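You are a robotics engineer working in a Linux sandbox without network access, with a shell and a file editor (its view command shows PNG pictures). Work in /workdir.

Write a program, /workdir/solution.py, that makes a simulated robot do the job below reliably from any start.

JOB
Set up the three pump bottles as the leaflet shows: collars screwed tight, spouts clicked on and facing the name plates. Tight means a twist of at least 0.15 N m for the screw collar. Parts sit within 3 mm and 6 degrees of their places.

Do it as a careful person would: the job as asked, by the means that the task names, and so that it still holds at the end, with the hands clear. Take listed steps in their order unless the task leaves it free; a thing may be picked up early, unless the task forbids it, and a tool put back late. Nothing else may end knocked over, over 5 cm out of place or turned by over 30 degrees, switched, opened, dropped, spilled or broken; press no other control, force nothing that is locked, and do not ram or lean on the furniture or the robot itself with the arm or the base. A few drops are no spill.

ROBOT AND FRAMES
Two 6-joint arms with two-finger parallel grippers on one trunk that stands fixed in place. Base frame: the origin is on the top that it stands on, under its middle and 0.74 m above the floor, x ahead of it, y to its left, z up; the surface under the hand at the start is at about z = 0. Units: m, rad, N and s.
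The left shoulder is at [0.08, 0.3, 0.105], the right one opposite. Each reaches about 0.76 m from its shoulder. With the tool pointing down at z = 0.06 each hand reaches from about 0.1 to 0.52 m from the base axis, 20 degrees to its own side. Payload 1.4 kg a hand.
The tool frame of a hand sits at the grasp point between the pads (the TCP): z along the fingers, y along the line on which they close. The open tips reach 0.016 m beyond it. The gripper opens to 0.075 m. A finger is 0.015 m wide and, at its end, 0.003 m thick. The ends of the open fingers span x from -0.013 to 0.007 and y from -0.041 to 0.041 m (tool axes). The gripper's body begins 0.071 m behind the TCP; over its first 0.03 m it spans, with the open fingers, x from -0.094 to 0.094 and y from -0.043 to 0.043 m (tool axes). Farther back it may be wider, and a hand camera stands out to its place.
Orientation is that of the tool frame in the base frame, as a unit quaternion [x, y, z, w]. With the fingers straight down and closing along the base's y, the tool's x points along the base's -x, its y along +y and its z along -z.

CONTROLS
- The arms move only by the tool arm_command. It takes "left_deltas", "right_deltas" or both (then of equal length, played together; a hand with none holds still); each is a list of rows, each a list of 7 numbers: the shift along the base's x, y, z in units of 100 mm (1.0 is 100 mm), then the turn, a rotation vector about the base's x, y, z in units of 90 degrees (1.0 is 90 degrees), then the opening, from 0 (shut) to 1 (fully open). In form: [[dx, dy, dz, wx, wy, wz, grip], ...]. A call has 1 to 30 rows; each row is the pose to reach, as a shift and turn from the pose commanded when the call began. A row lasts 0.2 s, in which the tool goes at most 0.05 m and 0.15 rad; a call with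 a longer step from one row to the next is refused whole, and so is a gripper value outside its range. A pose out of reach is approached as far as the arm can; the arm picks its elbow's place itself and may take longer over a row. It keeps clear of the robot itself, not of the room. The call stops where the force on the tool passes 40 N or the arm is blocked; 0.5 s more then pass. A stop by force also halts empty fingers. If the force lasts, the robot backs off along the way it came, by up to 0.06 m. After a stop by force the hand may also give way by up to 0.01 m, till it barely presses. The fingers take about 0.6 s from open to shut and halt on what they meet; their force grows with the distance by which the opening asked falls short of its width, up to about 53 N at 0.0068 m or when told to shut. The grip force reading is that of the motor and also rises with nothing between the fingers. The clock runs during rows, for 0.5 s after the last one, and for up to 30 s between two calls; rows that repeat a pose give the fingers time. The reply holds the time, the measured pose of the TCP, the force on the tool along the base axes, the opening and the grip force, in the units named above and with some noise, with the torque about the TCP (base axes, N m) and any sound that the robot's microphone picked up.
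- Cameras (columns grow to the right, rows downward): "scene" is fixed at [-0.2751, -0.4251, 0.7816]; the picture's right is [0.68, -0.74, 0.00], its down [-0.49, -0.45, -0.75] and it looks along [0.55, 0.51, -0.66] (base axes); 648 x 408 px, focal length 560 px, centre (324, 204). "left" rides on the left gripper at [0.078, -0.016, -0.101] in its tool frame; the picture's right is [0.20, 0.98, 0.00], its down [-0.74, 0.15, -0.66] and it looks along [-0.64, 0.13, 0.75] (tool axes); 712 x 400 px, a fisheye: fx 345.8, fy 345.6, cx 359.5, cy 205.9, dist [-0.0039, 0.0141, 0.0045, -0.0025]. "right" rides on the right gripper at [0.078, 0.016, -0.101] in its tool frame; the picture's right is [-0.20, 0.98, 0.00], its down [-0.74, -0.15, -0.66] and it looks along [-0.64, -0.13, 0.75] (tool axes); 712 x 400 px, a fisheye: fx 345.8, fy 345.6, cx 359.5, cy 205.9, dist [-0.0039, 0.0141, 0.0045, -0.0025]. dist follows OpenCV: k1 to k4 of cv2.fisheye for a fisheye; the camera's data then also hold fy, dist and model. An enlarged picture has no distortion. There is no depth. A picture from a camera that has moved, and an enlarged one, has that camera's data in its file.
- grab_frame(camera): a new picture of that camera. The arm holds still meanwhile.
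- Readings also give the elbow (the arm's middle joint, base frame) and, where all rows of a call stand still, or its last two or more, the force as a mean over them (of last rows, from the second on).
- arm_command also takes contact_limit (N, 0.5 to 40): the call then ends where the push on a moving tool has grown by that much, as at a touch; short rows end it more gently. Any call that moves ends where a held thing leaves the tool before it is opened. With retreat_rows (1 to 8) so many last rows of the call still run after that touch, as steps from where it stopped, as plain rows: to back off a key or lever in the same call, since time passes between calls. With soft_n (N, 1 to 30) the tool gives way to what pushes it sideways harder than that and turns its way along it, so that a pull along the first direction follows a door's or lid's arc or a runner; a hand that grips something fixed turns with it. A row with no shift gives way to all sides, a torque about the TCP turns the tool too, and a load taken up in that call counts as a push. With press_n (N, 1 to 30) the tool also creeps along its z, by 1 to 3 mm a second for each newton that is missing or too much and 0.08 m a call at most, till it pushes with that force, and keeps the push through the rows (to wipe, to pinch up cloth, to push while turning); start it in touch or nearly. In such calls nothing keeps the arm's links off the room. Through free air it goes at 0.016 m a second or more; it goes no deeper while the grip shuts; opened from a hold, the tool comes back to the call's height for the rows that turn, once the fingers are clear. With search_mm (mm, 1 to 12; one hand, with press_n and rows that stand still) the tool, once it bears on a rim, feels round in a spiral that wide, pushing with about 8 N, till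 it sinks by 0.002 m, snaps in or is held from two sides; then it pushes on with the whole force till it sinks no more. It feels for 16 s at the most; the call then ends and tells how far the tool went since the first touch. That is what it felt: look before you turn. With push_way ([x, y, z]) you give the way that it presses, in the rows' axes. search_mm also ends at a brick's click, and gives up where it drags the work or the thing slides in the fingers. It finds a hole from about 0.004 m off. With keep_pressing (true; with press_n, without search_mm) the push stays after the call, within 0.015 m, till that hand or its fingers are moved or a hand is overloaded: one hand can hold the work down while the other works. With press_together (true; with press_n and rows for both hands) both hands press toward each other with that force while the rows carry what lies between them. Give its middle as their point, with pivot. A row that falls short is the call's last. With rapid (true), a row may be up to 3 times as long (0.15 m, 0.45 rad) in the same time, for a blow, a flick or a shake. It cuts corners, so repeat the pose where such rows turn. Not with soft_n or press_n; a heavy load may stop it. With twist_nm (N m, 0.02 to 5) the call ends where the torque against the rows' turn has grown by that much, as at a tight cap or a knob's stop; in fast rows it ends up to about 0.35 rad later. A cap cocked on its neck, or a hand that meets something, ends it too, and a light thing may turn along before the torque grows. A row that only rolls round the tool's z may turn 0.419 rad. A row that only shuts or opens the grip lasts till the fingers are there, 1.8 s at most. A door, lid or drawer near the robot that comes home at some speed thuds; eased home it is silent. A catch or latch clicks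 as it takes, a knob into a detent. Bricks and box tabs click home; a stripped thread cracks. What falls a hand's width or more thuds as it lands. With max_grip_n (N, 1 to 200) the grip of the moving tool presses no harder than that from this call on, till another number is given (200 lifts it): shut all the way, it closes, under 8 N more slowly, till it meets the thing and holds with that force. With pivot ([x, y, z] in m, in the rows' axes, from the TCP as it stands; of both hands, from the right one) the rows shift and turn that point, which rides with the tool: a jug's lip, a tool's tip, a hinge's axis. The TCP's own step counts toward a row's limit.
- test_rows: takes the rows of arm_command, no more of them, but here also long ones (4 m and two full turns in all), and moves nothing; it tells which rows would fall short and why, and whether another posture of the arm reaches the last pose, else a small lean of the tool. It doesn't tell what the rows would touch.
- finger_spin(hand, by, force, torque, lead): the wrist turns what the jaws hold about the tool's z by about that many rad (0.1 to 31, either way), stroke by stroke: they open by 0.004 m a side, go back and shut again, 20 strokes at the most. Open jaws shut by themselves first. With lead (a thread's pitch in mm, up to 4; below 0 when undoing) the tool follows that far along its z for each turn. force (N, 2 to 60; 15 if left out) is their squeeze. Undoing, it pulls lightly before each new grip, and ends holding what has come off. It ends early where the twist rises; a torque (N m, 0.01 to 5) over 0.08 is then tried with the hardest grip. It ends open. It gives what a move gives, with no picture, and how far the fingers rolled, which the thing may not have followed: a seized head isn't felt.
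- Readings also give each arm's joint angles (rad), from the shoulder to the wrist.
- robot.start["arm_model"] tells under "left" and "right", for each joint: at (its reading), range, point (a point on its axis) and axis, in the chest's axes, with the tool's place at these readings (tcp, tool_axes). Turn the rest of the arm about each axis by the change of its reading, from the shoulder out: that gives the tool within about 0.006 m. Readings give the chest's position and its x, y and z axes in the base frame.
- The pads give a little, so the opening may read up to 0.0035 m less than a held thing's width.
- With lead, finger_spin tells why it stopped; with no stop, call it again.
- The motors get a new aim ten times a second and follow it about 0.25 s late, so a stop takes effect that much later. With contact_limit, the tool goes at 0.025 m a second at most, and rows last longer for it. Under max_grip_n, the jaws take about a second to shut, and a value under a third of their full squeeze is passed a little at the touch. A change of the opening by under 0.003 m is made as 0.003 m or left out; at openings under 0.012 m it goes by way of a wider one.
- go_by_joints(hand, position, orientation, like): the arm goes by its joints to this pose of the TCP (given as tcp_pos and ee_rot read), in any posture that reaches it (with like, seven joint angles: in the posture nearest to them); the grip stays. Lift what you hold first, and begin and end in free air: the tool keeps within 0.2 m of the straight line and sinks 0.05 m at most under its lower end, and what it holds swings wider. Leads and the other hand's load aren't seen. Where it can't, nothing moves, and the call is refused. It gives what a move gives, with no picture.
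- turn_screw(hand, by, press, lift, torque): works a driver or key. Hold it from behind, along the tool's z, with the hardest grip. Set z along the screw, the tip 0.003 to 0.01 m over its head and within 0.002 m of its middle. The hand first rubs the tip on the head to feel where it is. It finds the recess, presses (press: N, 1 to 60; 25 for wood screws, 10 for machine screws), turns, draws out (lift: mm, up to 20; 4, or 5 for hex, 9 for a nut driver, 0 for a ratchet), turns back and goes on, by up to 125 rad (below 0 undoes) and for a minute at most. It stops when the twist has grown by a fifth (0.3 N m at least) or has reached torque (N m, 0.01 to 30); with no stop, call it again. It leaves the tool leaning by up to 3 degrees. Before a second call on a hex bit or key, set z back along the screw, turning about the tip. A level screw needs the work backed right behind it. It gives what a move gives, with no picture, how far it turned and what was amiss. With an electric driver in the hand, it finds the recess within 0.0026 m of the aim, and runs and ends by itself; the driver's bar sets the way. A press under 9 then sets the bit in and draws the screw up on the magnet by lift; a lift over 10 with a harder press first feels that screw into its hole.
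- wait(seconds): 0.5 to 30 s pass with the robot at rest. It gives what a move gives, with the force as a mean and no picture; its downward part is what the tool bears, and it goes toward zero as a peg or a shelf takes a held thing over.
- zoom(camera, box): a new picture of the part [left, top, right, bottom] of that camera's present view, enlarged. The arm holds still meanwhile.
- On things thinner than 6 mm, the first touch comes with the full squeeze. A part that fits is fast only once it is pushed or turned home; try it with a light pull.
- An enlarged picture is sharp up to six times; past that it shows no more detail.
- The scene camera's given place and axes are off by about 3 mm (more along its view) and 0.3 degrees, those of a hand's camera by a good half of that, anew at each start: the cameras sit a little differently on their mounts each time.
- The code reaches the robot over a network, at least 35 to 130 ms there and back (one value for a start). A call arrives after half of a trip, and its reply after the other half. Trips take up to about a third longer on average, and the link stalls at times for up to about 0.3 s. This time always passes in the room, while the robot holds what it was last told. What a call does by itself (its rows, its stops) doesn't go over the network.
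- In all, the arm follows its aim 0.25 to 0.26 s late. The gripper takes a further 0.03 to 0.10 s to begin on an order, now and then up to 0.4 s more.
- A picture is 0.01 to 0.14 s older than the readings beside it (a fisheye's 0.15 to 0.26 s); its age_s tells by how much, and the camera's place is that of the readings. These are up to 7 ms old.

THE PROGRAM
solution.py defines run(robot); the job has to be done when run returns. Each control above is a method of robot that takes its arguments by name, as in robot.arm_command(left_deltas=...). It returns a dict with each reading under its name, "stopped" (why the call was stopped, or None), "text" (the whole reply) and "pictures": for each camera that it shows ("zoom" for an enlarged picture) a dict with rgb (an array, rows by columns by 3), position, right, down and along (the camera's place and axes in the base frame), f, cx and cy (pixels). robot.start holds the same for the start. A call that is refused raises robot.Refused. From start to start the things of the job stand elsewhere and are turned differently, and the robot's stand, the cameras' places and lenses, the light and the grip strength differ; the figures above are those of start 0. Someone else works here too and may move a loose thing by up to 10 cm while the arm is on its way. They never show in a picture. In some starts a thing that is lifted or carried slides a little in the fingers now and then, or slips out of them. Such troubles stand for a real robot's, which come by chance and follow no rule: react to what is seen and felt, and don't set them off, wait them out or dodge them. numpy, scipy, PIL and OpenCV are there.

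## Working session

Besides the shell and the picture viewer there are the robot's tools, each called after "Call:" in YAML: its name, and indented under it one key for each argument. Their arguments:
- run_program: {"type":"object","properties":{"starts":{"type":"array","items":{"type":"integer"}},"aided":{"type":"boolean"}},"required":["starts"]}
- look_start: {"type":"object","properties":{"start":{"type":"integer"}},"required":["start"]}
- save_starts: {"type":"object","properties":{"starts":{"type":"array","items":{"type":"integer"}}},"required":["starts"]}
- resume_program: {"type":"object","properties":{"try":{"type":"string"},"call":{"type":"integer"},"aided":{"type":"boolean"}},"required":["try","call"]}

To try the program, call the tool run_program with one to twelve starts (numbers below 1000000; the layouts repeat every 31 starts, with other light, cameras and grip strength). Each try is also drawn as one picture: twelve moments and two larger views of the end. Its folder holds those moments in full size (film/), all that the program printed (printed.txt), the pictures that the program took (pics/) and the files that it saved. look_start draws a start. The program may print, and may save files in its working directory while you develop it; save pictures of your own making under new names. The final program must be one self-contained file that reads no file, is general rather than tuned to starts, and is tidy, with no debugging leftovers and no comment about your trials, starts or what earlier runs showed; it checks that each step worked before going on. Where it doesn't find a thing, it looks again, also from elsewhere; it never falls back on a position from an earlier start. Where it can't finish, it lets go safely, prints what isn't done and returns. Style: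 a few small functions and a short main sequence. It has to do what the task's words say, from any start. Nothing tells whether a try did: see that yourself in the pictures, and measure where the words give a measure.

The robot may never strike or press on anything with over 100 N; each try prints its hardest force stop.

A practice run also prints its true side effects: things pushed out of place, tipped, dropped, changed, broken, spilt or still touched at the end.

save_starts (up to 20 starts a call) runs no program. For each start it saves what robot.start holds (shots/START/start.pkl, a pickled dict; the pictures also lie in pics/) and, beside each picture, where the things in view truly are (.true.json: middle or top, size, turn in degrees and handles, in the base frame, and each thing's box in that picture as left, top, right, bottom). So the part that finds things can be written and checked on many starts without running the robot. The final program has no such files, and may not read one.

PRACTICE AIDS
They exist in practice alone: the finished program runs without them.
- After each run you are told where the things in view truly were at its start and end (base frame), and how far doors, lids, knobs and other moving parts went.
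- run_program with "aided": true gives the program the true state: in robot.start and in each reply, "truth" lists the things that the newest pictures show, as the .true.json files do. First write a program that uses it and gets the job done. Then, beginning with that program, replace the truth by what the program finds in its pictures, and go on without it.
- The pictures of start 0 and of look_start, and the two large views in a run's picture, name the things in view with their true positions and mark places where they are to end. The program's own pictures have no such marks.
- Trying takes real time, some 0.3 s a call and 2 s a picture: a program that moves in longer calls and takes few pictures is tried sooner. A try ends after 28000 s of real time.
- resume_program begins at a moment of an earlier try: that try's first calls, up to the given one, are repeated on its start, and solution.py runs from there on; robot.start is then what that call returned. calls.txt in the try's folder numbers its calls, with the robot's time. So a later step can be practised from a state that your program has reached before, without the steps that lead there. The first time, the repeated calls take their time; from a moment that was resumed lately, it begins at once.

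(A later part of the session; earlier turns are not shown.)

```bash
cd /workdir && sed -n 1,520p solution.py
```

```text
"""Set up three pump bottles in their tray, in the leaflet's order.

The arms are soft and their readings are off by degrees, so the program keeps one Kalman filter over
the cameras, the arms' errors and every part.  It is fed by fitting the parts' edges to pictures.
"""
import collections
import contextlib
import copy
import itertools
from functools import partial

import cv2
import numpy as np
from scipy.ndimage import minimum_filter1d
from scipy.spatial.transform import Rotation

MM, DEG = 1e-3, np.pi / 180
inv, norm = np.linalg.inv, np.linalg.norm


# ---------------------------------------------------------------- poses (4 x 4, or stacks of them)

def pose(shift=(0, 0, 0), turn=(0, 0, 0)):
    shift, turn = np.broadcast_arrays(np.array(shift, float), np.array(turn, float))
    T = np.zeros(shift.shape[:-1] + (4, 4))
    T[..., :3, :3] = Rotation.from_rotvec(turn.reshape(-1, 3).copy()).as_matrix().reshape(T[..., :3, :3].shape)
    T[..., :3, 3], T[..., 3, 3] = shift, 1
    return T


def at(x=0, y=0, z=0, yaw=0):
    x, y, z, yaw = np.broadcast_arrays(x, y, z, yaw)
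    return pose(np.stack([x, y, z], -1), yaw[..., None] * [0, 0, 1])


def moved(d):
    return pose(d[..., :3], d[..., 3:])


def twist(T):
    turn = Rotation.from_matrix(T[..., :3, :3].reshape(-1, 3, 3)).as_rotvec()
    return np.concatenate([T[..., :3, 3], turn.reshape(T.shape[:-2] + (3,))], -1)


def raised(T, height):
    return at(z=height) @ T


def line(poses):
    """Closely spaced poses on the straight lines through these."""
    return np.vstack([a @ moved(np.linspace(0, 1, 16)[:, None] * twist(inv(a) @ b)) for a, b in zip(poses, poses[1:])])


def resampled(rows, lengths, fractions):
    """The polyline through the rows, whose pieces have these lengths, at fractions of its whole length."""
    marks = np.r_[0, np.cumsum(lengths + 1e-9)]
    return np.array([np.interp(fractions * marks[-1], marks, column) for column in rows.T]).T


def apply(T, points):
    return points @ T[..., :3, :3].swapaxes(-1, -2) + T[..., None, :3, 3]


def placed(T, balls):
    centres = apply(T, balls[:, :3])
    return np.concatenate([centres, np.broadcast_to(balls[:, 3:], centres.shape[:-1] + (1,))], -1)


def lattice(region, step, z=0):
    return np.array(list(itertools.product(*[np.arange(low, high, step) for low, high in zip(*region)], [z])))


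def unit(v):
    return v / np.maximum(norm(v, axis=-1, keepdims=True), 1e-12)


def heading(T):
    return np.arctan2(T[..., 1, 0], T[..., 0, 0])


def is_upright(T, degrees=25):
    return T[2, 2] > np.cos(degrees * DEG)


def pointing(yaw, tilt):
    """Tool orientation: fingers down, tilted up toward the direction yaw."""
    return at(yaw=yaw) @ pose(turn=(np.pi - np.asarray(tilt))[..., None] * [0, 1, 0])


def doubt(xy=0, z=0, tilt=0, yaw=0):
    """Standard deviations of a pose, from mm and degrees."""
    return np.array([xy * MM, xy * MM, z * MM, tilt * DEG, tilt * DEG, yaw * DEG])


# ---------------------------------------------------------------- shapes (sizes in mm)

def ring(a, b, r, z, steps):
    """Outline of an a x b rectangle with corner radius r."""
    corners = np.repeat([[1, 1], [-1, 1], [-1, -1], [1, -1]], steps + 1, 0) * [a / 2 - r, b / 2 - r]
    angle = (np.arange(4)[:, None] + np.linspace(0, 1, steps + 1)).ravel() * np.pi / 2
    return np.c_[corners + r * np.c_[np.cos(angle), np.sin(angle)], np.full(len(angle), z)]


def loft(rings, kinds, place=np.eye(4), step=3):
    """Edge points of the surface through the rings: position, direction, both face normals, sharpness.

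    An inner ring is of kind s (sharp), o (seen only as an outline) or - (never seen)."""
    V = apply(place, np.array(rings, float) * MM)
    W = np.roll(V, -1, 1)
    N = unit(np.cross(W[1:] - V[:-1], V[1:] - W[:-1]))
    lines = [(V[i + 1, j], W[i + 1, j], N[i, j], N[i + 1, j], kind == 's')
             for i, kind in enumerate(kinds) if kind != '-' for j in range(V.shape[1])]
    lines += [(V[i, j], V[i + 1, j], N[i, j - 1], N[i, j], N[i, j - 1] @ N[i, j] < .5)
              for i, j in np.ndindex(N.shape[:2]) if abs(N[i, j - 1] @ N[i, j]) < .99999]
    return np.array([[*(a + (b - a) * (k + .5) / n), *unit(b - a), *n1, *n2, sharp]
                     for a, b, n1, n2, sharp in lines
                     for n in [max(1, round(norm(b - a) / MM / step))] for k in range(n)])


def lathe(profile, kinds, place=np.eye(4), step=3):
    angle = np.arange(40) * np.pi / 20
    return loft([np.c_[np.cos(angle), np.sin(angle), np.ones(40)] * [max(r, .01), max(r, .01), z]
                 for r, z in profile], kinds, place, step)


def block(a, b, height, place=np.eye(4), step=3):
    sizes = (.01, .01, 0), (a, b, 0), (a, b, height), (.01, .01, height)
    return loft([ring(a, b, 0, z, 0) for a, b, z in sizes], 'ss', place, step)


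def rim(a, b, r, place):
    edges = loft([ring(a + 2, b + 2, r + 1, 0, 2), ring(a, b, r, 0, 2), ring(a, b, r, -1, 2)], 's', place, 4)
    return edges[edges[:, 12] > 0]


def prism(a, b, r, bottom, top, x=0, y=0):
    """A solid with rounded upright edges: its centre's pose and [half sizes, radius]."""
    return at(x * MM, y * MM, (bottom + top) / 2 * MM), np.array([a / 2, b / 2, (top - bottom) / 2, r]) * MM


def drum(r, bottom, top):
    return prism(2 * r, 2 * r, r, bottom, top)


def finger_edges(side):
    rings = [[[6.5, y, z], [x, inner + (y - inner) * taper, z], [x, inner, z], [6.5, inner, z]]
             for z, x, y, inner, taper in FINGER]
    edges = loft(rings + [np.mean(rings[-1], 0) + np.array(rings[-1]) * [.01, .01, 0]], '--o', step=1.5)
    return edges[edges[:, 2] > -.05] * [1, side, 1, 1, side, 1, 1, side, 1, 1, side, 1, 0]


def turned(T, edges):
    """The edges in the frame in which their own has the pose T."""
    vectors = edges[:, 3:12].reshape(-1, 3) @ T[:3, :3].T
    return np.c_[apply(T, edges[:, :3]), vectors.reshape(-1, 9), edges[:, 12]]


def hidden(eye, points, solids, grow):
    """Which points lie in or behind one of the solids."""
    covered = np.zeros(len(points), bool)
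    for place, size in solids:
        near, far = apply(inv(place), eye[None])[0], apply(inv(place), points)
        reach = np.abs(FACES) @ (size[:3] - [size[3], size[3], 0]) + size[3] * (FACES[:, 2] == 0) + grow
        slope = (far - near) @ FACES.T + 1e-12
        cut = (reach - FACES @ near) / slope
        covered |= np.where(slope < 0, cut, 0).max(1) < np.where(slope > 0, cut, 1).min(1)
    return covered


def gaps(balls, solids):
    """How far each sphere [x, y, z, radius] is from the nearest solid."""
    gap, centres = np.ones(balls.shape[:-1]), balls[..., :3].reshape(-1, 3)
    low, high = centres.min(0), centres.max(0)
    for place, (a, b, c, r) in solids:
        if norm(place[:3, 3] - place[:3, 3].clip(low, high)) > norm([a, b, c]) + .07:
            continue
        x, y, z = abs(place[:3, :3].T @ (centres - place[:3, 3]).T) - np.c_[[a - r, b - r, c]]
        flat = np.hypot(np.maximum(x, 0), np.maximum(y, 0)) + np.minimum(np.maximum(x, y), 0) - r
        distance = np.hypot(np.maximum(flat, 0), np.maximum(z, 0)) + np.minimum(np.maximum(flat, z), 0)
        gap = np.minimum(gap, distance.reshape(gap.shape) - balls[..., 3])
    return gap


LOOSE, FALLEN = doubt(3, 1, .3, 4), doubt(7, 7, 7, 10)


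class Shape:
    """Edges for the cameras, solids for the planner, and the yaws (degrees) to try when searching."""
    seen, step, loose, upright, fallen = 1, 3 * MM, np.diag(LOOSE ** 2), True, None

    def __init__(self, edges, solids, middle=(0, 0, 0), yaws=(0,)):
        self.edges, self.solids, self.middle = np.vstack(edges), solids, np.array(middle) * MM
        self.radius = norm(self.edges[:, :3] - self.middle, axis=1).max()
        self.rests, self.centre, self.outlines = at(yaw=np.array(yaws) * DEG), np.eye(4), {}
        self.balls = np.vstack([self.filled(*solid) for solid in solids] + [np.zeros((0, 4))])

    @staticmethod
    def filled(place, size):
        r = max(size[:3].min(), size[:3].max() / 6)
        spans = [np.linspace(r - half, half - r, int(half / r + .7)) if half > 1.3 * r else [0] for half in size[:3]]
        centres = apply(place, np.array(list(itertools.product(*spans))))
        return np.c_[centres, np.full(len(centres), r)]

    def facing(self, eye):
        """The edges that show from there: sharp ones and outlines."""
        view = eye - self.edges[:, :3]
        first, second = (view * self.edges[:, 6:9]).sum(1) > 0, (view * self.edges[:, 9:12]).sum(1) > 0
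        edges = self.edges[np.where(self.edges[:, 12] > 0, first | second, first ^ second)]
        return edges[~hidden(eye, edges[:, :3], self.solids, -.6 * MM)]

    def outline(self, eye):
        """Ninety of the edges that show from about there."""
        side = tuple((8 * unit(eye - self.middle)).round())
        if side not in self.outlines:
            edges = self.facing(eye)
            self.outlines[side] = edges[np.linspace(0, len(edges) - 1, 90).astype(int)]
        return self.outlines[side]

    def tipped(self, yaw, tilt, roll=0):
        """The shape's pose when it is turned so and touches the table, with its middle over the origin."""
        T = at(yaw=yaw) @ pose(turn=np.asarray(tilt)[..., None] * [0, 1, 0]) @ at(yaw=roll) @ pose(-self.middle)
        return raised(T, -apply(T, self.edges[:, :3])[..., 2].min(-1))

    def tumbled(self, tilts, rolls):
        """A copy that is sought at these tilts and rolls (degrees), on the table and on the tray."""
        shape = copy.copy(self)
        yaw, tilt, roll = np.array(list(itertools.product(range(0, 360, 15), tilts, rolls))).T
        rests, pivot = self.tipped(yaw * DEG, tilt * DEG, roll * DEG), pose(self.middle)
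        shape.rests = np.vstack([rests, raised(rests[(roll == 0) & (tilt < 100)], .03)])
        spread = twist(pivot @ moved(1e-3 * np.diag(FALLEN)) @ inv(pivot)) / 1e-3
        shape.step, shape.loose, shape.upright = 5 * MM, spread.T @ spread, False
        return shape


class Part(Shape):
    """A shape that is handled: the grip is at a height over its foot, that deep beyond the TCP.

    The hand aims as if the part stood with the lean, and lifts it by the rise.  What its camera can't tell
    of the held part's pose is not seen, and taken to stay as it was gripped."""

    def __init__(self, *shape, height, depth, width, force, sides, symmetric, slack=18, rise=45,
                 lean=(0, 0, 0), seen=1):
        super().__init__(*shape)
        self.width, self.gape, self.rise = width * MM, (width + slack) * MM, rise * MM
        self.centre, self.force, self.symmetric, self.seen = at(z=height * MM), force, symmetric, np.array(seen)
        self.round = symmetric and len(sides) > 4
        self.turns = at(yaw=np.array(sides if symmetric else [0]) * DEG)
        self.lean = self.centre @ pose(turn=np.array(lean) * DEG) @ inv(self.centre)
        grasps = self.centre @ pointing(np.array(sides) * DEG, np.r_[TILTS, STEEP][:, None])
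        self.grasps = np.vstack([grasps @ at(z=-depth * MM), raised(grasps[len(TILTS):], -.028) @ at(z=-.008)])


# The hand's tilts against a part's axis.  The steep ones are for what lies, and also grip nearer to its foot.
TILTS = np.array([-45, -30, -15, 0, 10, 20, 30, 36, 42, 47, 52, 60, 75]) * DEG
STEEP = np.array([-135, -120, -105, -90, -75, -60, -52, 90, 105, 120, 135]) * DEG
SIDES = np.arange(16) * np.pi / 8
FACES = np.vstack([np.c_[np.cos(SIDES), np.sin(SIDES), np.zeros(16)], [[0, 0, 1], [0, 0, -1]]])
FINGER = (-58, -69, 26.6, 3.5, .6), (-35, -49, 17, 2.4, .6), (-12, -30, 7.6, 1.3, .6), (14.6, -5.4, 2.8, 0, 1)
TRAY_TOP = 33.7
POCKETS = {'blue': 75, 'cream': 0, 'red': -75}
TRAY = Shape([block(100, 230, TRAY_TOP, step=4)]
             + [rim(a, b, r, at(x * MM, y * MM, TRAY_TOP * MM)) for y in POCKETS.values()
                for a, b, r, x in ((52.2, 52.2, 4, 14), (5.4, 45.6, 1.5, -37))],
             [prism(100, 230, 0, 0, TRAY_TOP)], (0, 0, 30), range(-9, 10, 3))
RACK = Shape([block(180, 88, 18, at(y=-.0185), 6), block(180, 40, 98, at(y=.0425), 6)],
             [prism(180, 85, 0, 0, 18, y=-20), prism(180, 36, 0, 0, 98, y=44.5)], (0, 0, 18), range(-30, 31, 3))
RACK_HOLES, RACK_SLOTS = at([-.062, 0, .062], .0424, .01), at([-.062, 0, .062], -.0297, .008)
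BOTTLE = Part([loft([ring(49 - 2 * d, 49 - 2 * d, 5.6 - d, z, 4) for d, z in
                     ((3, 0), (1, 0), (0, 1.5), (0, 86.5), (1, 88), (3, 88))], 'oooo', step=4),
               lathe([(11.4, 91), (11.4, 103), (10.4, 104), (8, 104), (8, 103.5)], 'oos')],
              [prism(49, 49, 5.6, 0, 88), drum(11.4, 88, 104)], (0, 0, 60), range(0, 90, 10),
              height=72, depth=0, width=49, force=40, sides=range(0, 360, 90), symmetric=True)
PUMP = Part([lathe([(0, 0), (2.4, 0), (2.4, 52), (7, 62), (7, 88), (11.2, 88), (11.2, 90), (6.9, 90), (6.9, 104),
                    (4, 104), (4, 123.2), (3.2, 124), (0, 124)], 'o-o-os-s-oo')],
            [drum(2.4, 0, 62), drum(6.9, 62, 104), drum(11.2, 88, 90), drum(4, 104, 124)], (0, 0, 95),
            height=100.5, depth=10, width=13.8, force=40, sides=range(0, 360, 15), symmetric=True, rise=100)
COLLAR = Part([lathe([(0, 0), (15.7, 0), (15.7, 15.9), (14.9, 16.7), (7.3, 16.7), (7.3, 16.2)], 'ooss')],
              [drum(15.7, 0, 16.7)], (0, 0, 10),
              height=11, depth=10, width=31.4, force=25, sides=range(0, 360, 15), symmetric=True)
NOZZLE = pose((0, 0, .0171), (0, 90 * DEG, 0))
SPOUT = Part([lathe([(0, 0), (9, 0), (9, 11.8), (12.5, 11.8), (12.5, 21.5), (11.6, 22.4), (0, 22.4)], 'o-oos'),
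              lathe([(3.1, 13.5), (3.1, 33)], '', NOZZLE, 1),
              lathe([(3, 1), (2.9, 8), (0, 8)], 'o', pose((.034, 0, .0171), (0, 125 * DEG, 0)), 1)],
             [drum(9, 0, 11.8), drum(12.5, 11.8, 22.4), (NOZZLE @ at(z=.025), np.array([3.1, 3.1, 13, 3.1]) * MM)],
             (0, 0, 16), range(0, 360, 10), height=16, depth=10, width=25, force=40,
             sides=(-30, -15, 0, 15, 30, 150, 165, 180, 195, 210), symmetric=False)
PLATE = Part([block(4, 43.8, 31.8)], [prism(4, 43.8, 0, 0, 31.8)], (0, 0, 20),
             height=27, depth=10, width=43.8, force=30, sides=(0,), symmetric=False, slack=10,
             lean=(6, 0, 3), seen=(1, 1, 1, 1, 0, 1))
BOTTLE.fallen = BOTTLE.tumbled((0, 20, 45, 70, 90, 110, 128, 150, 180), (0, 30, 60))
PUMP.fallen = PUMP.tumbled((68, 84, 100), [0])
LEAN = pose((0, 0, .006), (0, 30 * DEG, 0))
LEAFLET = Shape([block(.1, w, h, LEAN @ at(0, y * MM, z * MM), 12) for w, h, y, z in
                 ((420, 297, 0, 0), (200, 257, 100, 8), (200, 257, 0, 8), (400, 129, 0, 8), (90, 40, -150, 42))],
                [(LEAN @ at(.021, 0, .145), np.array([.02, .21, .152, 0]))], (60, 0, 100), np.arange(-6, 7, 1.5))
POLE = [drum(51, 0, 40), drum(36, 40, 95), (pose((-.078, 0, .31), (0, -18 * DEG, 0)), np.array([.02, .02, .26, .02]))]
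FOOT = [prism(72, 220, 0, 0, 40)]
# Beside the tray's part of the table stand the things of other jobs, on the left with their leaflet.
NEIGHBOURS = [prism(340, 800, 0, 0, 70, 30, 733), prism(500, 800, 0, 0, 45, -50, -850),
              (at(.2, .68) @ LEAFLET.solids[0][0], LEAFLET.solids[0][1])]
TABLE = np.array([[-.37, -.41], [.27, .45]])


# ---------------------------------------------------------------- the Kalman filter

class Belief:
    """Mean x and covariance P of all errors.  A pose is a function of x, or of a stack X of such."""

    def __init__(self):
        self.x, self.P = np.zeros(0), np.zeros((0, 0))

    def add(self, sigma):
        block = slice(len(self.x), len(self.x) + len(sigma))
        self.x, self.P = np.pad(self.x, (0, len(sigma))), np.pad(self.P, (0, len(sigma)))
        self.fade(block, 0, sigma)
        return block

    def fade(self, block, keep, sigma):
        self.x[block] *= keep
        self.P[block] *= np.c_[keep]
        self.P[:, block] *= keep
        self.P[block, block] += np.diag(np.square(sigma))

    def linear(self, function):
        """The pose at the mean, and how its twist changes with x."""
        T = function(self.x + 1e-6 * np.eye(len(self.x) + 1, len(self.x), -1))
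        return T[0], twist(inv(T[0]) @ T[1:]).T / 1e-6

    def fuse(self, J, H, b):
        """Take in a measurement of J dx, given as information matrix H and vector b."""
        gain = self.P @ J.T @ inv(np.eye(len(H)) + H @ J @ self.P @ J.T)
        self.x = self.x + gain @ b
        P = self.P - gain @ H @ J @ self.P
        self.P = (P + P.T) / 2

    def pin(self, function, sigma):
        """Take in that the pose is the identity, to within sigma."""
        T, J = self.linear(function)
        H = np.diag(1 / np.square(sigma))
        self.fuse(J, H, H @ twist(inv(T)))


class Frame:
    """An uncertain pose that rides on a parent (None: the table).  Its errors turn about the pivot."""

    def __init__(self, belief, parent, rest, sigma, pivot=np.eye(4)):
        self.belief, self.block, self.pivot = belief, belief.add(sigma), pivot
        self.parent, self.rest = parent, rest

    def pose(self, X=None):
        T = self.rest @ self.pivot @ moved((self.belief.x if X is None else X)[..., self.block]) @ inv(self.pivot)
        return T if self.parent is None else self.parent.pose(X) @ T

    def seen_from(self, other):
        return self.pose if other is None else lambda X=None: inv(other.pose(X)) @ self.pose(X)

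    def put(self, parent, rest, sigma):
        self.parent, self.rest = parent, rest
        self.belief.fade(self.block, 0, sigma)

    def loosen(self, sigma):
        self.belief.fade(self.block, 1, sigma)

    def attach(self, parent, sigma):
        """Change the parent and keep the pose."""
        rest, J = self.belief.linear(lambda X: self.seen_from(parent)(X) @ self.pivot)
        change = np.eye(J.shape[1])
        change[self.block] = J
        self.belief.P = change @ self.belief.P @ change.T
        self.belief.x[self.block] = 0
        self.parent, self.rest = parent, rest @ inv(self.pivot)
        self.loosen(sigma)


class Thing(Frame):
    def __init__(self, belief, name, shape, parent=None):
        super().__init__(belief, parent, None, doubt(.1), shape.centre)
        self.name, self.shape, self.sought, self.tints, self.misses = name, shape, shape, [], 0

    def known(self):
        return self.rest is not None and (not isinstance(self.parent, Thing) or self.parent.known())

    def base(self):
        """What stands on the table: the thing itself, or the one that bears it."""
        return self.parent.base() if isinstance(self.parent, Thing) else self

    def middle(self):
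        return apply(self.pose(), self.shape.middle[None])[0]

    def halo(self):
        """Points just outside the thing's edges."""
        edges = self.shape.edges
        return apply(self.pose(), edges[:, :3] + 4 * MM * unit(edges[:, 6:9] + edges[:, 9:12]))

    def solids(self):
        T = self.pose()
        return [(T @ place, size) for place, size in self.shape.solids]


# ---------------------------------------------------------------- fitting shapes to pictures

# Information matrix and vector, the twist found, the share of edges that agree, and the share in view.
Fit = collections.namedtuple('Fit', 'H b twist agreement shown')


def camera_pose(data):
    axes = Rotation.from_matrix(np.c_[data['right'], data['down'], data['along']])
    return pose(data['position'], axes.as_rotvec())


def thinned(rows, limit):
    return rows[np.linspace(0, len(rows) - 1, min(limit, len(rows))).astype(int)]


class Picture:
    """All poses and points here are in the camera's frame."""

    def __init__(self, data):
        self.data, self.f, self.size = data, data['f'], np.array(data['rgb'].shape[1::-1])
        image = cv2.GaussianBlur(16 * np.sqrt(data['rgb'].astype(np.float32) + 4), (0, 0), 1)
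        self.dx, self.dy = (cv2.Sobel(image, -1, i, 1 - i, scale=1 / 8) for i in (1, 0))
        levels = np.log(cv2.blur(data['rgb'], (3, 3)) + np.float32(4))
        self.ratios, self.white = levels[..., [0, 2]] - levels[..., 1:2], 0
        self.maps, self.solids, self.balls = {}, [], np.zeros((0, 4))

    def project(self, points):
        data, scale = self.data, 1 / np.maximum(points[..., 2], 1e-3)
        if 'dist' in data:
            radius = np.hypot(points[..., 0], points[..., 1]) + 1e-12
            angle = np.arctan2(radius, points[..., 2])
            scale = angle * np.polyval([*data['dist'][::-1], 1], angle ** 2) / radius
        return points[..., :2] * scale[..., None] * [self.f, data.get('fy', self.f)] + [data['cx'] - .5, data['cy'] - .5]

    def inside(self, points, margin=5):
        pixels = self.project(points)
        return (points[:, 2] > .3 * norm(points, axis=1)) & (pixels > margin).all(1) & (pixels < self.size - margin).all(1)

    def block(self, view, solids, balls):
        """Take note of what may hide things."""
        balls = placed(view, balls)
        self.solids = [(view @ place, size) for place, size in solids]
        self.balls = balls[norm(balls[:, :3], axis=1) > balls[:, 3] + .03]

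    def clear(self, points):
        along = (points @ self.balls[:, :3].T / (points ** 2).sum(1)[:, None]).clip(0, 1)
        miss = norm(along[..., None] * points[:, None] - self.balls[:, :3], axis=2) - self.balls[:, 3]
        return (miss > MM).all(1) & ~hidden(np.zeros(3), points, self.solids, MM)

    def sees(self, points):
        shown = self.inside(points)
        shown[shown] = self.clear(points[shown])
        return shown

    def visible(self, shape, T, limit=300):
        edges = shape.facing(inv(T)[:3, 3])
        shown = self.sees(apply(T, edges[:, :3]))
        return thinned(edges[shown], limit), shown.mean()

    def tints(self, points):
        """Log ratios of red and blue to green."""
        u, v = self.project(points).round().clip(0, self.size - 1).astype(int).T
        return self.ratios[v, u] - self.white

    def around(self, tint):
        """A copy that has edges only in and around the areas of that tint."""
        picture, alike = copy.copy(self), abs(np.log((self.ratios - self.white) @ [1, 1j] / complex(*tint) + 1e-6)) < .65
        near = cv2.dilate(cv2.erode(np.uint8(alike), np.ones((7, 7))), np.ones((19, 19)))[..., None]
        picture.dx, picture.dy, picture.maps = self.dx * near, self.dy * near, {}
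        return picture

    def outline(self, edges, T):
        """Pixels of the edge points and the edges' normals there."""
        pixels = self.project(apply(T, edges[..., :3]))
        along = unit(self.project(apply(T, edges[..., :3] + 1e-4 * edges[..., 3:6])) - pixels)
        return pixels, along[..., ::-1] * [-1, 1]

    def slopes(self, edges, T):
        """How far each edge point moves along its normal with each part of a twist of T."""
        pixels, normals = self.outline(edges, T)
        shifted = self.project(apply(T @ moved(1e-5 * np.eye(6)), edges[:, :3]))
        return ((shifted - pixels) * normals).sum(2).T / 1e-5

    @staticmethod
    def strength(dx, dy, cos, sin):
        across, along = norm(dx * cos + dy * sin, axis=-1), norm(dy * cos - dx * sin, axis=-1)
        return np.maximum(across - along, 0)

    def edge_maps(self, blur):
        """For eight directions, how much nearer than usual each pixel is to an edge of that direction."""
        if not self.maps:
            self.maps[0] = []
            for cos, sin in np.float32(FACES[:8, :2]):
                m = self.strength(self.dx, self.dy, cos, sin)
                ahead, behind = (cv2.warpAffine(m, np.array([[1, 0, k * cos], [0, 1, k * sin]]), m.shape[::-1]) for k in (1, -1))
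                self.maps[0].append((m > ahead) * (m >= behind) * m ** 2 / (m ** 2 + 4))
        if blur not in self.maps:
            near = [cv2.GaussianBlur(m, (0, 0), blur) for m in self.maps[0]]
            self.maps[blur] = np.minimum(np.array([m - cv2.blur(m, (10 * blur + 1,) * 2) for m in near]) * 2.5 * blur, .6)
        return self.maps[blur]

    def lookup(self, edges, T):
        pixels, normals = self.outline(edges, T)
        u, v = np.moveaxis(pixels.round().astype(int), -1, 0)
        return np.round(np.arctan2(normals[..., 1], normals[..., 0]) * 8 / np.pi).astype(int) % 8, v, u

    def agreement(self, maps, way, v, u):
        v_in, u_in = v.clip(0, self.size[1] - 1), u.clip(0, self.size[0] - 1)
        return (maps[way, v_in, u_in] * (v == v_in) * (u == u_in)).mean(-1)

    def match(self, edges, T, sigma):
        """Offset along each normal to the best edge nearby, and its weight."""
        pixels, normals = self.outline(edges, T)
        steps = np.arange(-3 * sigma - 1, 3 * sigma + 1.1, .5)
        lines = [np.float32(pixels[:, None] + steps[:, None] * normals[:, None] + side * normals[:, None, ::-1] * [1, -1])
                 for side in (-1.5, 0, 1.5)]
        dx, dy = (sum(cv2.remap(g, line, None, cv2.INTER_LINEAR) for line in lines) / 3 for g in (self.dx, self.dy))
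        profile = self.strength(dx, dy, normals[:, :1, None], normals[:, 1:, None])
        left, mid, right = profile[:, :-2], profile[:, 1:-1], profile[:, 2:]
        weight = (mid > left) * (mid >= right) * (mid > 1) * mid / (mid + 3) * np.exp(-.5 * (steps[1:-1] / sigma) ** 2)
        offset = steps[1:-1] + .25 * (left - right) / np.minimum(left - 2 * mid + right, -1e-6) * (weight > 0)
```

```bash
cd /workdir && sed -n 520,960p solution.py
```

```text
        offset = steps[1:-1] + .25 * (left - right) / np.minimum(left - 2 * mid + right, -1e-6) * (weight > 0)
        best = np.arange(len(edges)), weight.argmax(1)
        return offset[best], weight[best]

    def search(self, edges, T, S):
        """The most likely twist of T under the prior covariance S, by narrowing a cloud of guesses."""
        rng, G = np.random.default_rng(0), self.slopes(edges, T)
        root = np.linalg.cholesky(S + 1e-12 * np.eye(6))
        cloud = best = rng.standard_normal((3000, 6)) * 1.3
        for _ in range(6):
            spread = np.sqrt(np.mean((G @ root @ np.cov(cloud.T) * (G @ root)).sum(1)))
            if spread < 1.5:
                break
            maps = self.edge_maps(2 ** int(np.clip(np.log2(spread / 3), 0, 3)))
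            merit = 60 * self.agreement(maps, *self.lookup(edges, T @ moved(cloud @ root.T))) - .5 * (cloud ** 2).sum(1)
            best = cloud[np.argsort(-merit)[:25]]
            cloud = np.repeat(best, 40, 0) + rng.multivariate_normal(np.zeros(6), .4 * np.cov(best.T), 1000)
        return root @ best[:5].mean(0) * (len(best) == 25)

    def fit(self, visible, T, S):
        """Fit edges near T, whose twist has the covariance S.  None if they are out of sight."""
        edges, _ = visible(T)
        if len(edges) < 12:
            return None
        d = self.search(thinned(edges, 100), T, S)
        fine = max(1, .3 * MM * self.f / np.median(norm(apply(T, edges[:, :3]), axis=1)))
        for sigma in np.r_[2, 1.5, np.ones(10)] * fine:
            place = T @ moved(d)
            edges, shown = visible(place)
            if len(edges) < 12:
                return None
            (offset, weight), G = self.match(edges, place, sigma), self.slopes(edges, place)
            trust = weight * min(.5, 25 / len(edges)) / (.6 * fine) ** 2
            H, b = G.T * trust @ G, G.T * trust @ (offset + G @ d)
            d, last = S @ np.linalg.solve(np.eye(6) + H @ S, b), d
            if sigma == fine and (d - last) @ H @ (d - last) < .05:
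                break
        return Fit(H, b, d, np.mean(weight > .25), shown)

    def scan(self, shape, view, region):
        """Poses on the table inside the region (low and high corner) where the shape may be, best first."""
        step, found, height = shape.step, [], inv(view)[2, 3]
        n = int(np.clip(.04 * height / step, 4, 14))
        tile = lattice([[-n, -n], [n, n]], 1) * step
        for x, y, _ in lattice(region + n * step, 2 * n * step):
            middle = np.array([[x, y, shape.middle[2]]])
            spots = apply(view, middle + tile)
            keep = (self.inside if shape is LEAFLET else self.sees)(spots) & (norm(spots, axis=1) < 2 * height + .05)
            if not keep.any():
                continue
            du, dv = (self.project(spots[keep]) - self.project(apply(view, middle))).round().astype(int).T[..., None, None]
            maps = self.edge_maps(2 ** int(np.clip(np.log2(step * self.f / norm(spots[0])), shape.radius > .06, 3 - shape.upright)))
            for rests in np.array_split(at(x, y) @ shape.rests, len(shape.rests) // 72 + 1):
                edges = np.array([shape.outline(eye) for eye in inv(view @ rests)[:, :3, 3]])
                way, v, u = self.lookup(edges, view @ rests)
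                scores = self.agreement(maps, way, v + dv, u + du)
                found += zip(scores.max(0), pose(tile[keep][scores.argmax(0)]) @ rests)
        best = []
        for score, T in sorted(found, key=lambda f: -f[0]):
            if len(best) < 10 and score > .05 and all(norm(T[:3, 3] - other[:3, 3]) > .02 for other in best):
                best.append(T)
        return best


# ---------------------------------------------------------------- an arm

JOINTS = [0, 1, 3, 4, 5, 6]
FRICTION, SCATTER = np.array([.36, .75, .85, .75, .63, .6]) * DEG, .16 * DEG
STIFFNESS = np.array([80, 80, 80, 10, 10, 10])
# Spread of the joints' offsets, sag and play, of the arm's foot and of the tool's mount.
ARM_ERRORS = np.r_[np.array([1, 1, 1, 4, 1.5, 1.5]) * DEG, np.array([0, .3, .3, .8, 1.2, .5]),
                   np.array([.25, .1, .08, .08, .15, .15]) * DEG, doubt(6, 6, .9, 1.5), doubt(1.5, 1.5, .3, .5)]
OPEN, LEAST_BEND = .075, 29 * DEG
WOBBLE = doubt(.5, .5, .12, .12)


def finger_balls():
    table, balls = np.array(FINGER), []
    for z in 13, 8, 2, -5, -13, -23, -35, -48, -62:
        back, outer, inner = (np.interp(z, table[:, 0], table[:, k]) for k in (1, 2, 3))
        r = max(2.5, (outer - inner) / 2)
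        balls += [(x, (outer + inner) / 2, z, r) for x in np.linspace(6.5 - r, back + r, int((6.5 - back) / (r + 2)) + 1)]
    return np.array(balls + [(-80, 14, -72, 16)]) * MM


def hand_balls(side):
    body = [(x, y, -92, 20) for x in (-76, -46, -16) for y in (-26, 0, 26)] + [(-44, 0, z, 35) for z in (-120, -150)]
    body += [(x, 0, -76, 14) for x in (-76, -58, -40)]
    stalk = [(x, -side * (x + 20) * .16, -126, 13) for x in (0, 20, 40, 60)]
    return np.array(body + stalk + [(82, -16 * side, -112, 21)]) * MM


class Arm:
    """Kinematics with the estimated errors.  q are joint readings; each method takes stacks, too."""

    def __init__(self, belief, start, name):
        self.belief, self.name, self.side = belief, name, 1 if name == 'left' else -1
        model, chest = start['arm_model'][name], np.array(start['chest position'])
        self.zero, self.range, axes, points = (np.array(model[k])[JOINTS] for k in ('at', 'range', 'axis', 'point'))
        self.axes, self.points, self.range[2, 0] = unit(axes), points + chest, LEAST_BEND
        self.screws = np.zeros((6, 4, 4))
        self.screws[:, :3, :3] = np.cross(np.eye(3), self.axes[:, None])
        self.screws[:, :3, 3] = -np.cross(self.axes, self.points)
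        self.tool = pose(model['tcp'] + chest, Rotation.from_matrix(np.transpose(model['tool_axes'])).as_rotvec())
        self.straight = np.r_[0, self.zero[1:3], np.pi - self.zero[1:3].sum(), np.pi / 2, 0]
        self.shifts = self.jacobian(self.zero).T * [1, 1, 1, 0, 0, 0]
        self.errors, self.wobble = belief.add(ARM_ERRORS), belief.add(WOBBLE)
        self.q = self.command = self.zero
        self.held, self.opening, self.adrift, self.refused = None, OPEN, True, np.zeros((0, 6))
        self.fingers = [Thing(belief, 'finger', Shape([finger_edges(s)], []), self) for s in (1, -1)]
        self.read(start)
        self.camera = Frame(belief, self, inv(self.read_pose) @ camera_pose(start['pictures'][name]), doubt(1.5, 1.5, .2, .2))
        foot, shoulder, elbow, wrist, motor, _ = self.points
        bend = elbow + [.06, 0, .06]
        self.limbs = [np.vstack([np.c_[np.linspace(a, b, n), np.full(n, r)] for a, b, n, r in limb]) for limb in (
            [(foot * [1, 1, .5], shoulder, 2, .05)], [(shoulder, elbow, 7, .042)],
            [(elbow, bend, 2, .06), (bend, wrist, 6, .042)], [(wrist, motor, 3, .04)])]
        self.hand, self.finger = hand_balls(self.side), finger_balls()

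    def links(self, q):
        angle = (q - self.zero)[..., None, None]
        turns = np.eye(4) + np.sin(angle) * self.screws + (1 - np.cos(angle)) * (self.screws @ self.screws)
        return list(itertools.accumulate(np.moveaxis(turns, -3, 0), np.matmul))

    def fk(self, q):
        return self.links(q)[-1] @ self.tool

    def jacobian(self, q):
        """Rows: the tool's shift and turn in the base frame.  Columns: joints."""
        links = np.stack(self.links(q), -3)
        axes = (links[..., :3, :3] @ self.axes[..., None])[..., 0]
        lever = (links[..., 5:, :, :] @ self.tool)[..., :3, 3] - apply(links, self.points[:, None])[..., 0, :]
        return np.concatenate([np.cross(axes, lever), axes], -1).swapaxes(-1, -2)

    def ik(self, T):
        """Closed form: the last two axes meet, and the three before them are parallel."""
        links = self.links(self.straight)
        home, sign = links[-1] @ self.tool, np.sign(self.axes[[0, 4, 5], [2, 0, 2]])
        _, shoulder, elbow, wrist, motor, _ = [apply(link, p[None])[0] - self.points[0] for link, p in zip(links, self.points)]
        centre = np.r_[wrist[:2], motor[2]] + self.points[0]
        target = apply(T @ inv(home), centre[None])[..., 0, :] - self.points[0]
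        swing = np.arctan2(target[..., 1], target[..., 0])
        R = (at(yaw=-swing) @ T @ inv(home))[..., :3, :3]
        pitch, roll = np.arctan2(R[..., 0, 2], R[..., 2, 2]), np.arctan2(R[..., 1, 0], R[..., 1, 1])
        shoulder, upper, fore = (v[0] + 1j * v[2] for v in (shoulder, elbow - shoulder, wrist - elbow))
        span = norm(target[..., :2], axis=-1) + 1j * (target[..., 2] + (wrist[2] - motor[2]) * np.exp(-1j * pitch)) - shoulder
        cos = (abs(span) ** 2 + abs(upper) ** 2 - abs(fore) ** 2) / (2 * abs(span) * abs(upper))
        reached = abs(upper) * span / abs(span) * np.exp(1j * np.arccos(cos.clip(-1, 1)))
        first, second = np.angle(upper / reached), np.angle(fore / (span - reached))
        q = np.stack([sign[0] * swing, first, second - first, pitch - second,
                      -sign[1] * np.arcsin(R[..., 1, 2].clip(-1, 1)), sign[2] * roll], -1)
        return self.straight + q

    def levers(self, q):
        """The lever of the hand's weight about each joint."""
        J, T = self.jacobian(q), self.fk(q)
        return J[..., 2, :] + (J[..., 3:, :] * np.cross(T[..., :3, :3] @ [-.04, 0, -.12], [0, 0, 1])[..., None]).sum(-2)

    def friction(self, q):
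        """The lag at which each joint breaks free, which grows with its load."""
        loaded = [0, 0, 0, .55, .63, 0] + [0, 3.2, 0, 6, 12, 0] * abs(self.levers(q))
        return (loaded * DEG).clip(FRICTION, [1.5, 2.2, 1, 1.2, 1.5, 1] * FRICTION)

    def true_links(self, q, lag, X=None):
        X = self.belief.x if X is None else X
        offset, sag, play, base, tool = np.split(X[..., self.errors], 5, -1)
        base = base - offset @ self.shifts
        error = offset + .1 * sag * self.levers(q) + play * np.tanh(lag / FRICTION)
        links = [moved(base) @ link for link in self.links(q + error)]
        return links[:4] + [links[5] @ self.tool @ moved(tool + X[..., self.wobble])]

    def pose(self, X=None):
        return self.true_links(self.q, self.command - self.q, X)[-1]

    def joints_for(self, T, lag=0):
        """The readings at which the tool truly is at T."""
        aim = T
        for _ in range(3):
            q = self.ik(aim).clip(*self.range.T)
            aim = T @ inv(self.true_links(q, lag)[-1]) @ self.fk(q)
        return self.ik(aim)

    def give(self, q, push=0):
        """How far the soft joints give way under their load, and when the tool pushes down that hard."""
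        weight = 2 if self.held and self.held.shape is BOTTLE else .4
        return (weight - push) * self.jacobian(q)[..., 2, :] / STIFFNESS

    def lags(self, path):
        """How far the command must run ahead of each posture on the path, against the joints' friction."""
        frictions = self.friction(path)
        anchor, ways = path[0], [((self.command - self.q - self.give(self.q)) / frictions[0]).clip(-1, 1)]
        for q in path[1:]:
            turning = abs(q - anchor) > .12 * DEG
            ways.append(np.where(turning, np.sign(q - anchor), ways[-1]))
            anchor = np.where(turning, q, anchor)
        return ways * frictions

    def strides(self, path):
        """The length of each piece of the path, as a share of the most that one row may do."""
        T = self.fk(path)
        steps = twist(inv(T[:-1]) @ T[1:])
        return np.maximum(norm(steps[:, :3], axis=1) / .05, norm(steps[:, 3:], axis=1) / .15)

    def margin(self, q):
        return np.minimum(q - self.range[:, 0], self.range[:, 1] - q).min(-1)

    def balls(self, q, width, extra=()):
        """The arm as spheres [x, y, z, radius]."""
        fingers = [(self.finger + [0, width / 2, 0, 0]) * [1, side, 1, 1] for side in (1, -1)]
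        groups = zip(self.true_links(q, 0), self.limbs + [np.vstack([self.hand, *fingers, *extra])])
        return np.concatenate([placed(link, balls) for link, balls in groups], -2)

    def read(self, reply):
        self.read_pose = pose(reply[self.name + '_tcp_pos'], Rotation.from_quat(reply[self.name + '_ee_rot']).as_rotvec())
        q = self.ik(self.read_pose)
        keep = np.exp(-norm(q - self.q) / .6)
        self.belief.fade(self.wobble, keep, WOBBLE * np.sqrt(1 - keep ** 2))
        self.q, self.width = q, reply[self.name + '_grip_width']
        for finger, side in zip(self.fingers, (1, -1)):
            finger.put(self, at(y=side * self.width / 2), [.1 * MM, .6 * MM, .1 * MM, 0, 0, 0])


# ---------------------------------------------------------------- what is where

TINTS = {'blue': (-.25, .27), 'cream': (.08, -.16), 'red': (.65, -.15)}
ON_TABLE, SEATED, SURPRISE = doubt(8, .05, .05, 5), doubt(1, .7, .5, 2), doubt(4, 4, .8, .8)
PUSHED, NUDGED, SLID = doubt(8, .5, .1, 8), doubt(1, 1, 4, 2), doubt(3, 12, 6, 4)


class Trouble(Exception):
    """A step did not work, maybe since a thing is missing."""

    def __init__(self, text, missing=None):
        super().__init__(text)
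        self.missing = missing


class World:
    def __init__(self, robot):
        self.robot, self.belief, self.rng = robot, Belief(), np.random.default_rng(0)
        self.arms = [Arm(self.belief, robot.start, name) for name in ('left', 'right')]
        self.scene = Frame(self.belief, None, camera_pose(robot.start['pictures']['scene']), doubt(3, 5, .3, .3))
        self.lenses = {name: Picture(data) for name, data in robot.start['pictures'].items()}
        self.tray, self.rack, self.leaflet = self.things = [
            Thing(self.belief, name, shape) for name, shape in (('tray', TRAY), ('rack', RACK), ('leaflet', LEAFLET))]
        self.bottles, self.pumps, self.collars, self.spouts, self.plates = self.kinds = [
            [Thing(self.belief, name, shape) for _ in POCKETS] for name, shape in
            (('bottle', BOTTLE), ('pump', PUMP), ('collar', COLLAR), ('spout', SPOUT), ('name plate', PLATE))]
        self.things += sum(self.kinds, [])
        self.body, self.home = POLE + [(at(*arm.points[0, :2]) @ place, size) for arm in self.arms for place, size in FOOT], None
        for pump, hole, plate, slot in zip(self.pumps, RACK_HOLES, self.plates, RACK_SLOTS):
            pump.put(self.rack, hole, doubt(.7, .3, .5, 0))
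            plate.put(self.rack, slot, doubt(.6, .3, .3, 1))

    def ask(self, control, **arguments):
        try:
            return getattr(self.robot, control)(**arguments)
        except self.robot.Refused as refusal:
            raise Trouble(f'{control} was refused: {refusal}')

    def known(self):
        return [thing for thing in self.things if thing.known()]

    def lost(self):
        return [thing for thing in self.things if thing.rest is None]

    def lose(self, thing):
        """Forget where the thing is.  It will be sought together with all that it bears."""
        load = [(other.seen_from(thing)(), other.shape) for other in self.known() if other.base() is thing]
        thing.sought = thing.shape.fallen or thing.shape
        if len(load) > 1:
            thing.sought = Shape([turned(T, shape.edges) for T, shape in load],
                                 [(T @ place, size) for T, shape in load for place, size in shape.solids],
                                 thing.shape.middle / MM, heading(thing.pose()) / DEG + np.arange(-40, 41, 4))
        thing.rest = thing.parent = None

    def solids(self, *without):
        solids = self.body + [solid for thing in self.known() if thing not in without for solid in thing.solids()]
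        return solids + [(self.home @ place, size) for place, size in NEIGHBOURS if self.home is not None]

    def region(self):
        """Low and high corner of the table's part where the things of the job may be."""
        return np.array([[.05, -.55], [.55, .45]]) if self.home is None else TABLE + self.home[:2, 3]

    def shoot(self, arm=None, point=None, radius=.05):
        """A picture from an arm's camera or the scene's, enlarged around a point if one is given."""
        name, camera = (arm.name, arm.camera) if arm else ('scene', self.scene)
        lens = self.lenses[name]
        if point is None:
            data = self.ask('grab_frame', camera=name)['pictures'][name]
        else:
            spot = apply(inv(camera.pose()), point[None])
            half = np.clip(radius * lens.f / norm(spot), 60 if arm else 34, 195) * np.array([1 if arm else 1.588, 1])
            centre = lens.project(spot)[0].clip(half, lens.size - half)
            data = self.ask('zoom', camera=name, box=np.r_[centre - half, centre + half].tolist())['pictures']['zoom']
        picture = Picture(data)
        aim = inv((arm.read_pose if arm else np.eye(4)) @ camera.rest) @ camera_pose(data)
        picture.arm, picture.pose = arm, lambda X=None: camera.pose(X) @ aim
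        self.block_view(picture)
        table = apply(inv(picture.pose()), lattice(self.region(), .015))
        table = table[picture.sees(table)]
        if point is None and len(table) > 300:
            lens.white = np.median(picture.tints(table), 0)
        picture.white = lens.white
        return picture

    def block_view(self, picture, thing=None):
        balls = np.vstack([arm.balls(arm.q, arm.width) for arm in self.arms if thing not in arm.fingers])
        picture.block(inv(picture.pose()), self.solids(thing), balls)

    def measure(self, picture, thing, slack=None):
        """Fit the thing and take that in if it agrees.  True, False, or None where too little of it shows.

        With slack, it may lie that much farther off if it agrees clearly better there; a held thing hardly rises."""
        if not picture.inside(apply(thing.seen_from(picture)(), thing.shape.edges[::7, :3])).any():
            return None
        T, J = self.belief.linear(thing.seen_from(picture))
        self.block_view(picture, thing)
        visible, S = partial(picture.visible, thing.shape), J @ self.belief.P @ J.T
        fit = picture.fit(visible, T, S)
        if slack is not None and fit and fit.agreement < .87:
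            slack = slack * (thing.shape.seen if fit.agreement > .62 else 1)
            wide = picture.fit(visible, T, S + J[:, thing.block] * slack ** 2 @ J[:, thing.block].T)
            if (wide and wide.agreement > max(.6, min(fit.agreement + .25, fit.agreement / 2 + .52)) and wide.shown > .7 * fit.shown
                    and (thing.parent not in self.arms or wide.twist[2] < .008)):
                thing.loosen(slack)
                fit = wide
        if fit is None or fit.agreement < .5:
            return False if fit and fit.shown > .4 else None
        self.belief.fuse(J, fit.H, fit.b)
        if fit.shown > .4 and np.any(picture.white) and thing.shape in (BOTTLE, PLATE):
            thing.tints.append(np.median(picture.tints(apply(thing.seen_from(picture)(), thing.shape.balls[:, :3])), 0))
        return True

    def align(self, picture):
        """Find a hand camera's pose from all things at once, which is safer than from any one."""
        arm, edges = picture.arm, []
        for thing in self.known():
            if thing not in (arm.held, self.leaflet):
                self.block_view(picture, thing)
                seen, _ = picture.visible(thing.shape, thing.seen_from(picture)(), 100)
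                edges.append(turned(thing.seen_from(self.tray)(), seen))
        edges = np.vstack(edges)
        T, J = self.belief.linear(self.tray.seen_from(picture))
        S, slack = J @ self.belief.P @ J.T, J[:, arm.wobble] * SURPRISE
        fit = picture.fit(lambda T: (edges[picture.inside(apply(T, edges[:, :3]))], 1), T, S + slack @ slack.T)
        if fit and fit.agreement > .55:
            if fit.twist @ np.linalg.solve(np.eye(6) + fit.H @ S, fit.H @ fit.twist) > 30:
                self.belief.fade(arm.wobble, 1, SURPRISE)
            self.belief.fuse(J, fit.H, fit.b)

    def look(self, arm=None, point=None, radius=.07, slacks={}):
        """Refine everything from a new picture, which keeps for each thing whether it was there."""
        picture = self.shoot(arm, point, radius)
        if arm and point is None and self.tray.known():
            self.align(picture)
        things = (arm.fingers if arm else []) + [thing for thing in self.known() if thing is not self.leaflet]
        slacks = ({self.tray: PUSHED, self.rack: PUSHED} if point is None else {arm and arm.held: SLID}) | slacks
        picture.found = {thing: self.measure(picture, thing, slacks.get(thing)) for thing in things}
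        for thing, verdict in picture.found.items():
            thing.misses = 0 if verdict else thing.misses + (verdict is False)
        return picture

    def candidates(self, picture, shape, region):
        """Free places where the picture shows the shape, as (merit, pose), best first."""
        self.block_view(picture)
        view, ranked, solids = inv(picture.pose()), [], self.solids(None if shape.upright else self.tray)
        for T in picture.scan(shape, view, region):
            J = self.belief.linear(lambda X: inv(picture.pose(X)) @ T)[1] * (self.home is None)
            fit = picture.fit(partial(picture.visible, shape), view @ T, J @ self.belief.P @ J.T + shape.loose)
            if fit and fit.shown > .4 and (shape is LEAFLET or gaps(placed(T, shape.balls), solids).min() > -.008):
                twist_found = fit.twist * ([1, 1, 0, 0, 0, 1] if shape.upright else 1)
                ranked.append((fit.agreement * min(1, fit.shown + .3), T @ moved(twist_found)))
        return sorted(ranked, key=lambda candidate: -candidate[0])

    def identify(self, arm, point):
        """Take an enlarged picture of the place and see which of the lost parts is there."""
        picture, best = self.shoot(arm, point, .06), (.7, None, None)
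        for thing in {thing.shape: thing for thing in self.lost() if isinstance(thing.shape, Part)}.values():
            for agreement, T in self.candidates(picture, thing.shape, point[:2] + [[-.02], [.02]])[:1]:
                best = (agreement, T, thing) if agreement > best[0] else best
        if best[2]:
            best[2].tints = []
            best[2].put(None, best[1], ON_TABLE)
            self.measure(picture, best[2])

    def discover(self, picture):
        """Search the picture for all that is lost, the big things first."""
        for thing, needed in (self.tray, .76), (self.rack, .8), (self.leaflet, .62):
            if not thing.known() and (thing is self.tray or self.tray.known()):
                region = self.home[:2, 3] + [[.12, -.15], [.26, .15]] if thing is self.leaflet else self.region()
                for merit, T in self.candidates(picture, thing.sought, region)[:1]:
                    if merit > (needed if thing.sought is thing.shape else .6):
                        thing.put(None, T, ON_TABLE)
                        self.measure(picture, thing)
                        self.home = T if self.home is None else self.home
        for shape in BOTTLE, COLLAR, SPOUT:
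            def wanted():
                return all(isinstance(thing.shape, Part) for thing in self.lost()) and shape in [thing.shape for thing in self.lost()]
            for merit, T in self.candidates(picture, shape, self.region()) if wanted() else []:
                if merit > .45 and wanted() and gaps(placed(T, shape.balls), self.solids()).min() > -.008:
                    self.identify(picture.arm, apply(T, shape.middle[None])[0])

    def traces(self, picture, thing, region):
        """Candidates for a fallen thing, by its colour if it has one."""
        return self.candidates(picture.around(np.median(thing.tints, 0)) if thing.tints else picture, thing.sought, region)

    @staticmethod
    def reconcile(shots, shape, T):
        """Fit a guess to each of the pictures in turn, twice.  Returns how well it then agrees, and the pose."""
        S, merits = shape.loose, []
        for picture, view in shots * 2:
            fit = picture.fit(partial(picture.visible, shape), view @ T, S)
            merits.append(fit.agreement * min(1, fit.shown + .5) if fit else 0)
            if fit:
                T, S = T @ moved(fit.twist), inv(inv(S) + fit.H) + np.diag(doubt(1.2, 1.2, .3, .3) ** 2)
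        return np.mean(merits[len(shots):]), T

    def covered(self, picture, points):
        """Where a small part would have shown whole in the picture."""
        self.block_view(picture)
        view = inv(picture.pose())
        near = norm(apply(view, points), axis=1) < 2 * picture.pose()[2, 3]
        return near & np.all([picture.sees(apply(view, points + .012 * side)) for side in FACES[:16:4]], 0)

    @staticmethod
    def by_colour(things):
        """The three things in the order of the pockets."""
        return min(itertools.permutations(things), key=lambda order: sum(
            norm(np.median(thing.tints, 0) - TINTS[colour]) ** 2 for colour, thing in zip(POCKETS, order) if thing.tints))


# ---------------------------------------------------------------- moving without touching

PARKED, SWUNG_OUT = np.array([[-1, -.3, 1.7, 1.2, np.pi / 2, 0], [-1.4, .5, .8, 1.2, np.pi / 2, 0]])
BACK, BERTH, ROOM, ABOVE_ALL = .045, .013, .026, .27


class Mover(World):
    snapped = False
```

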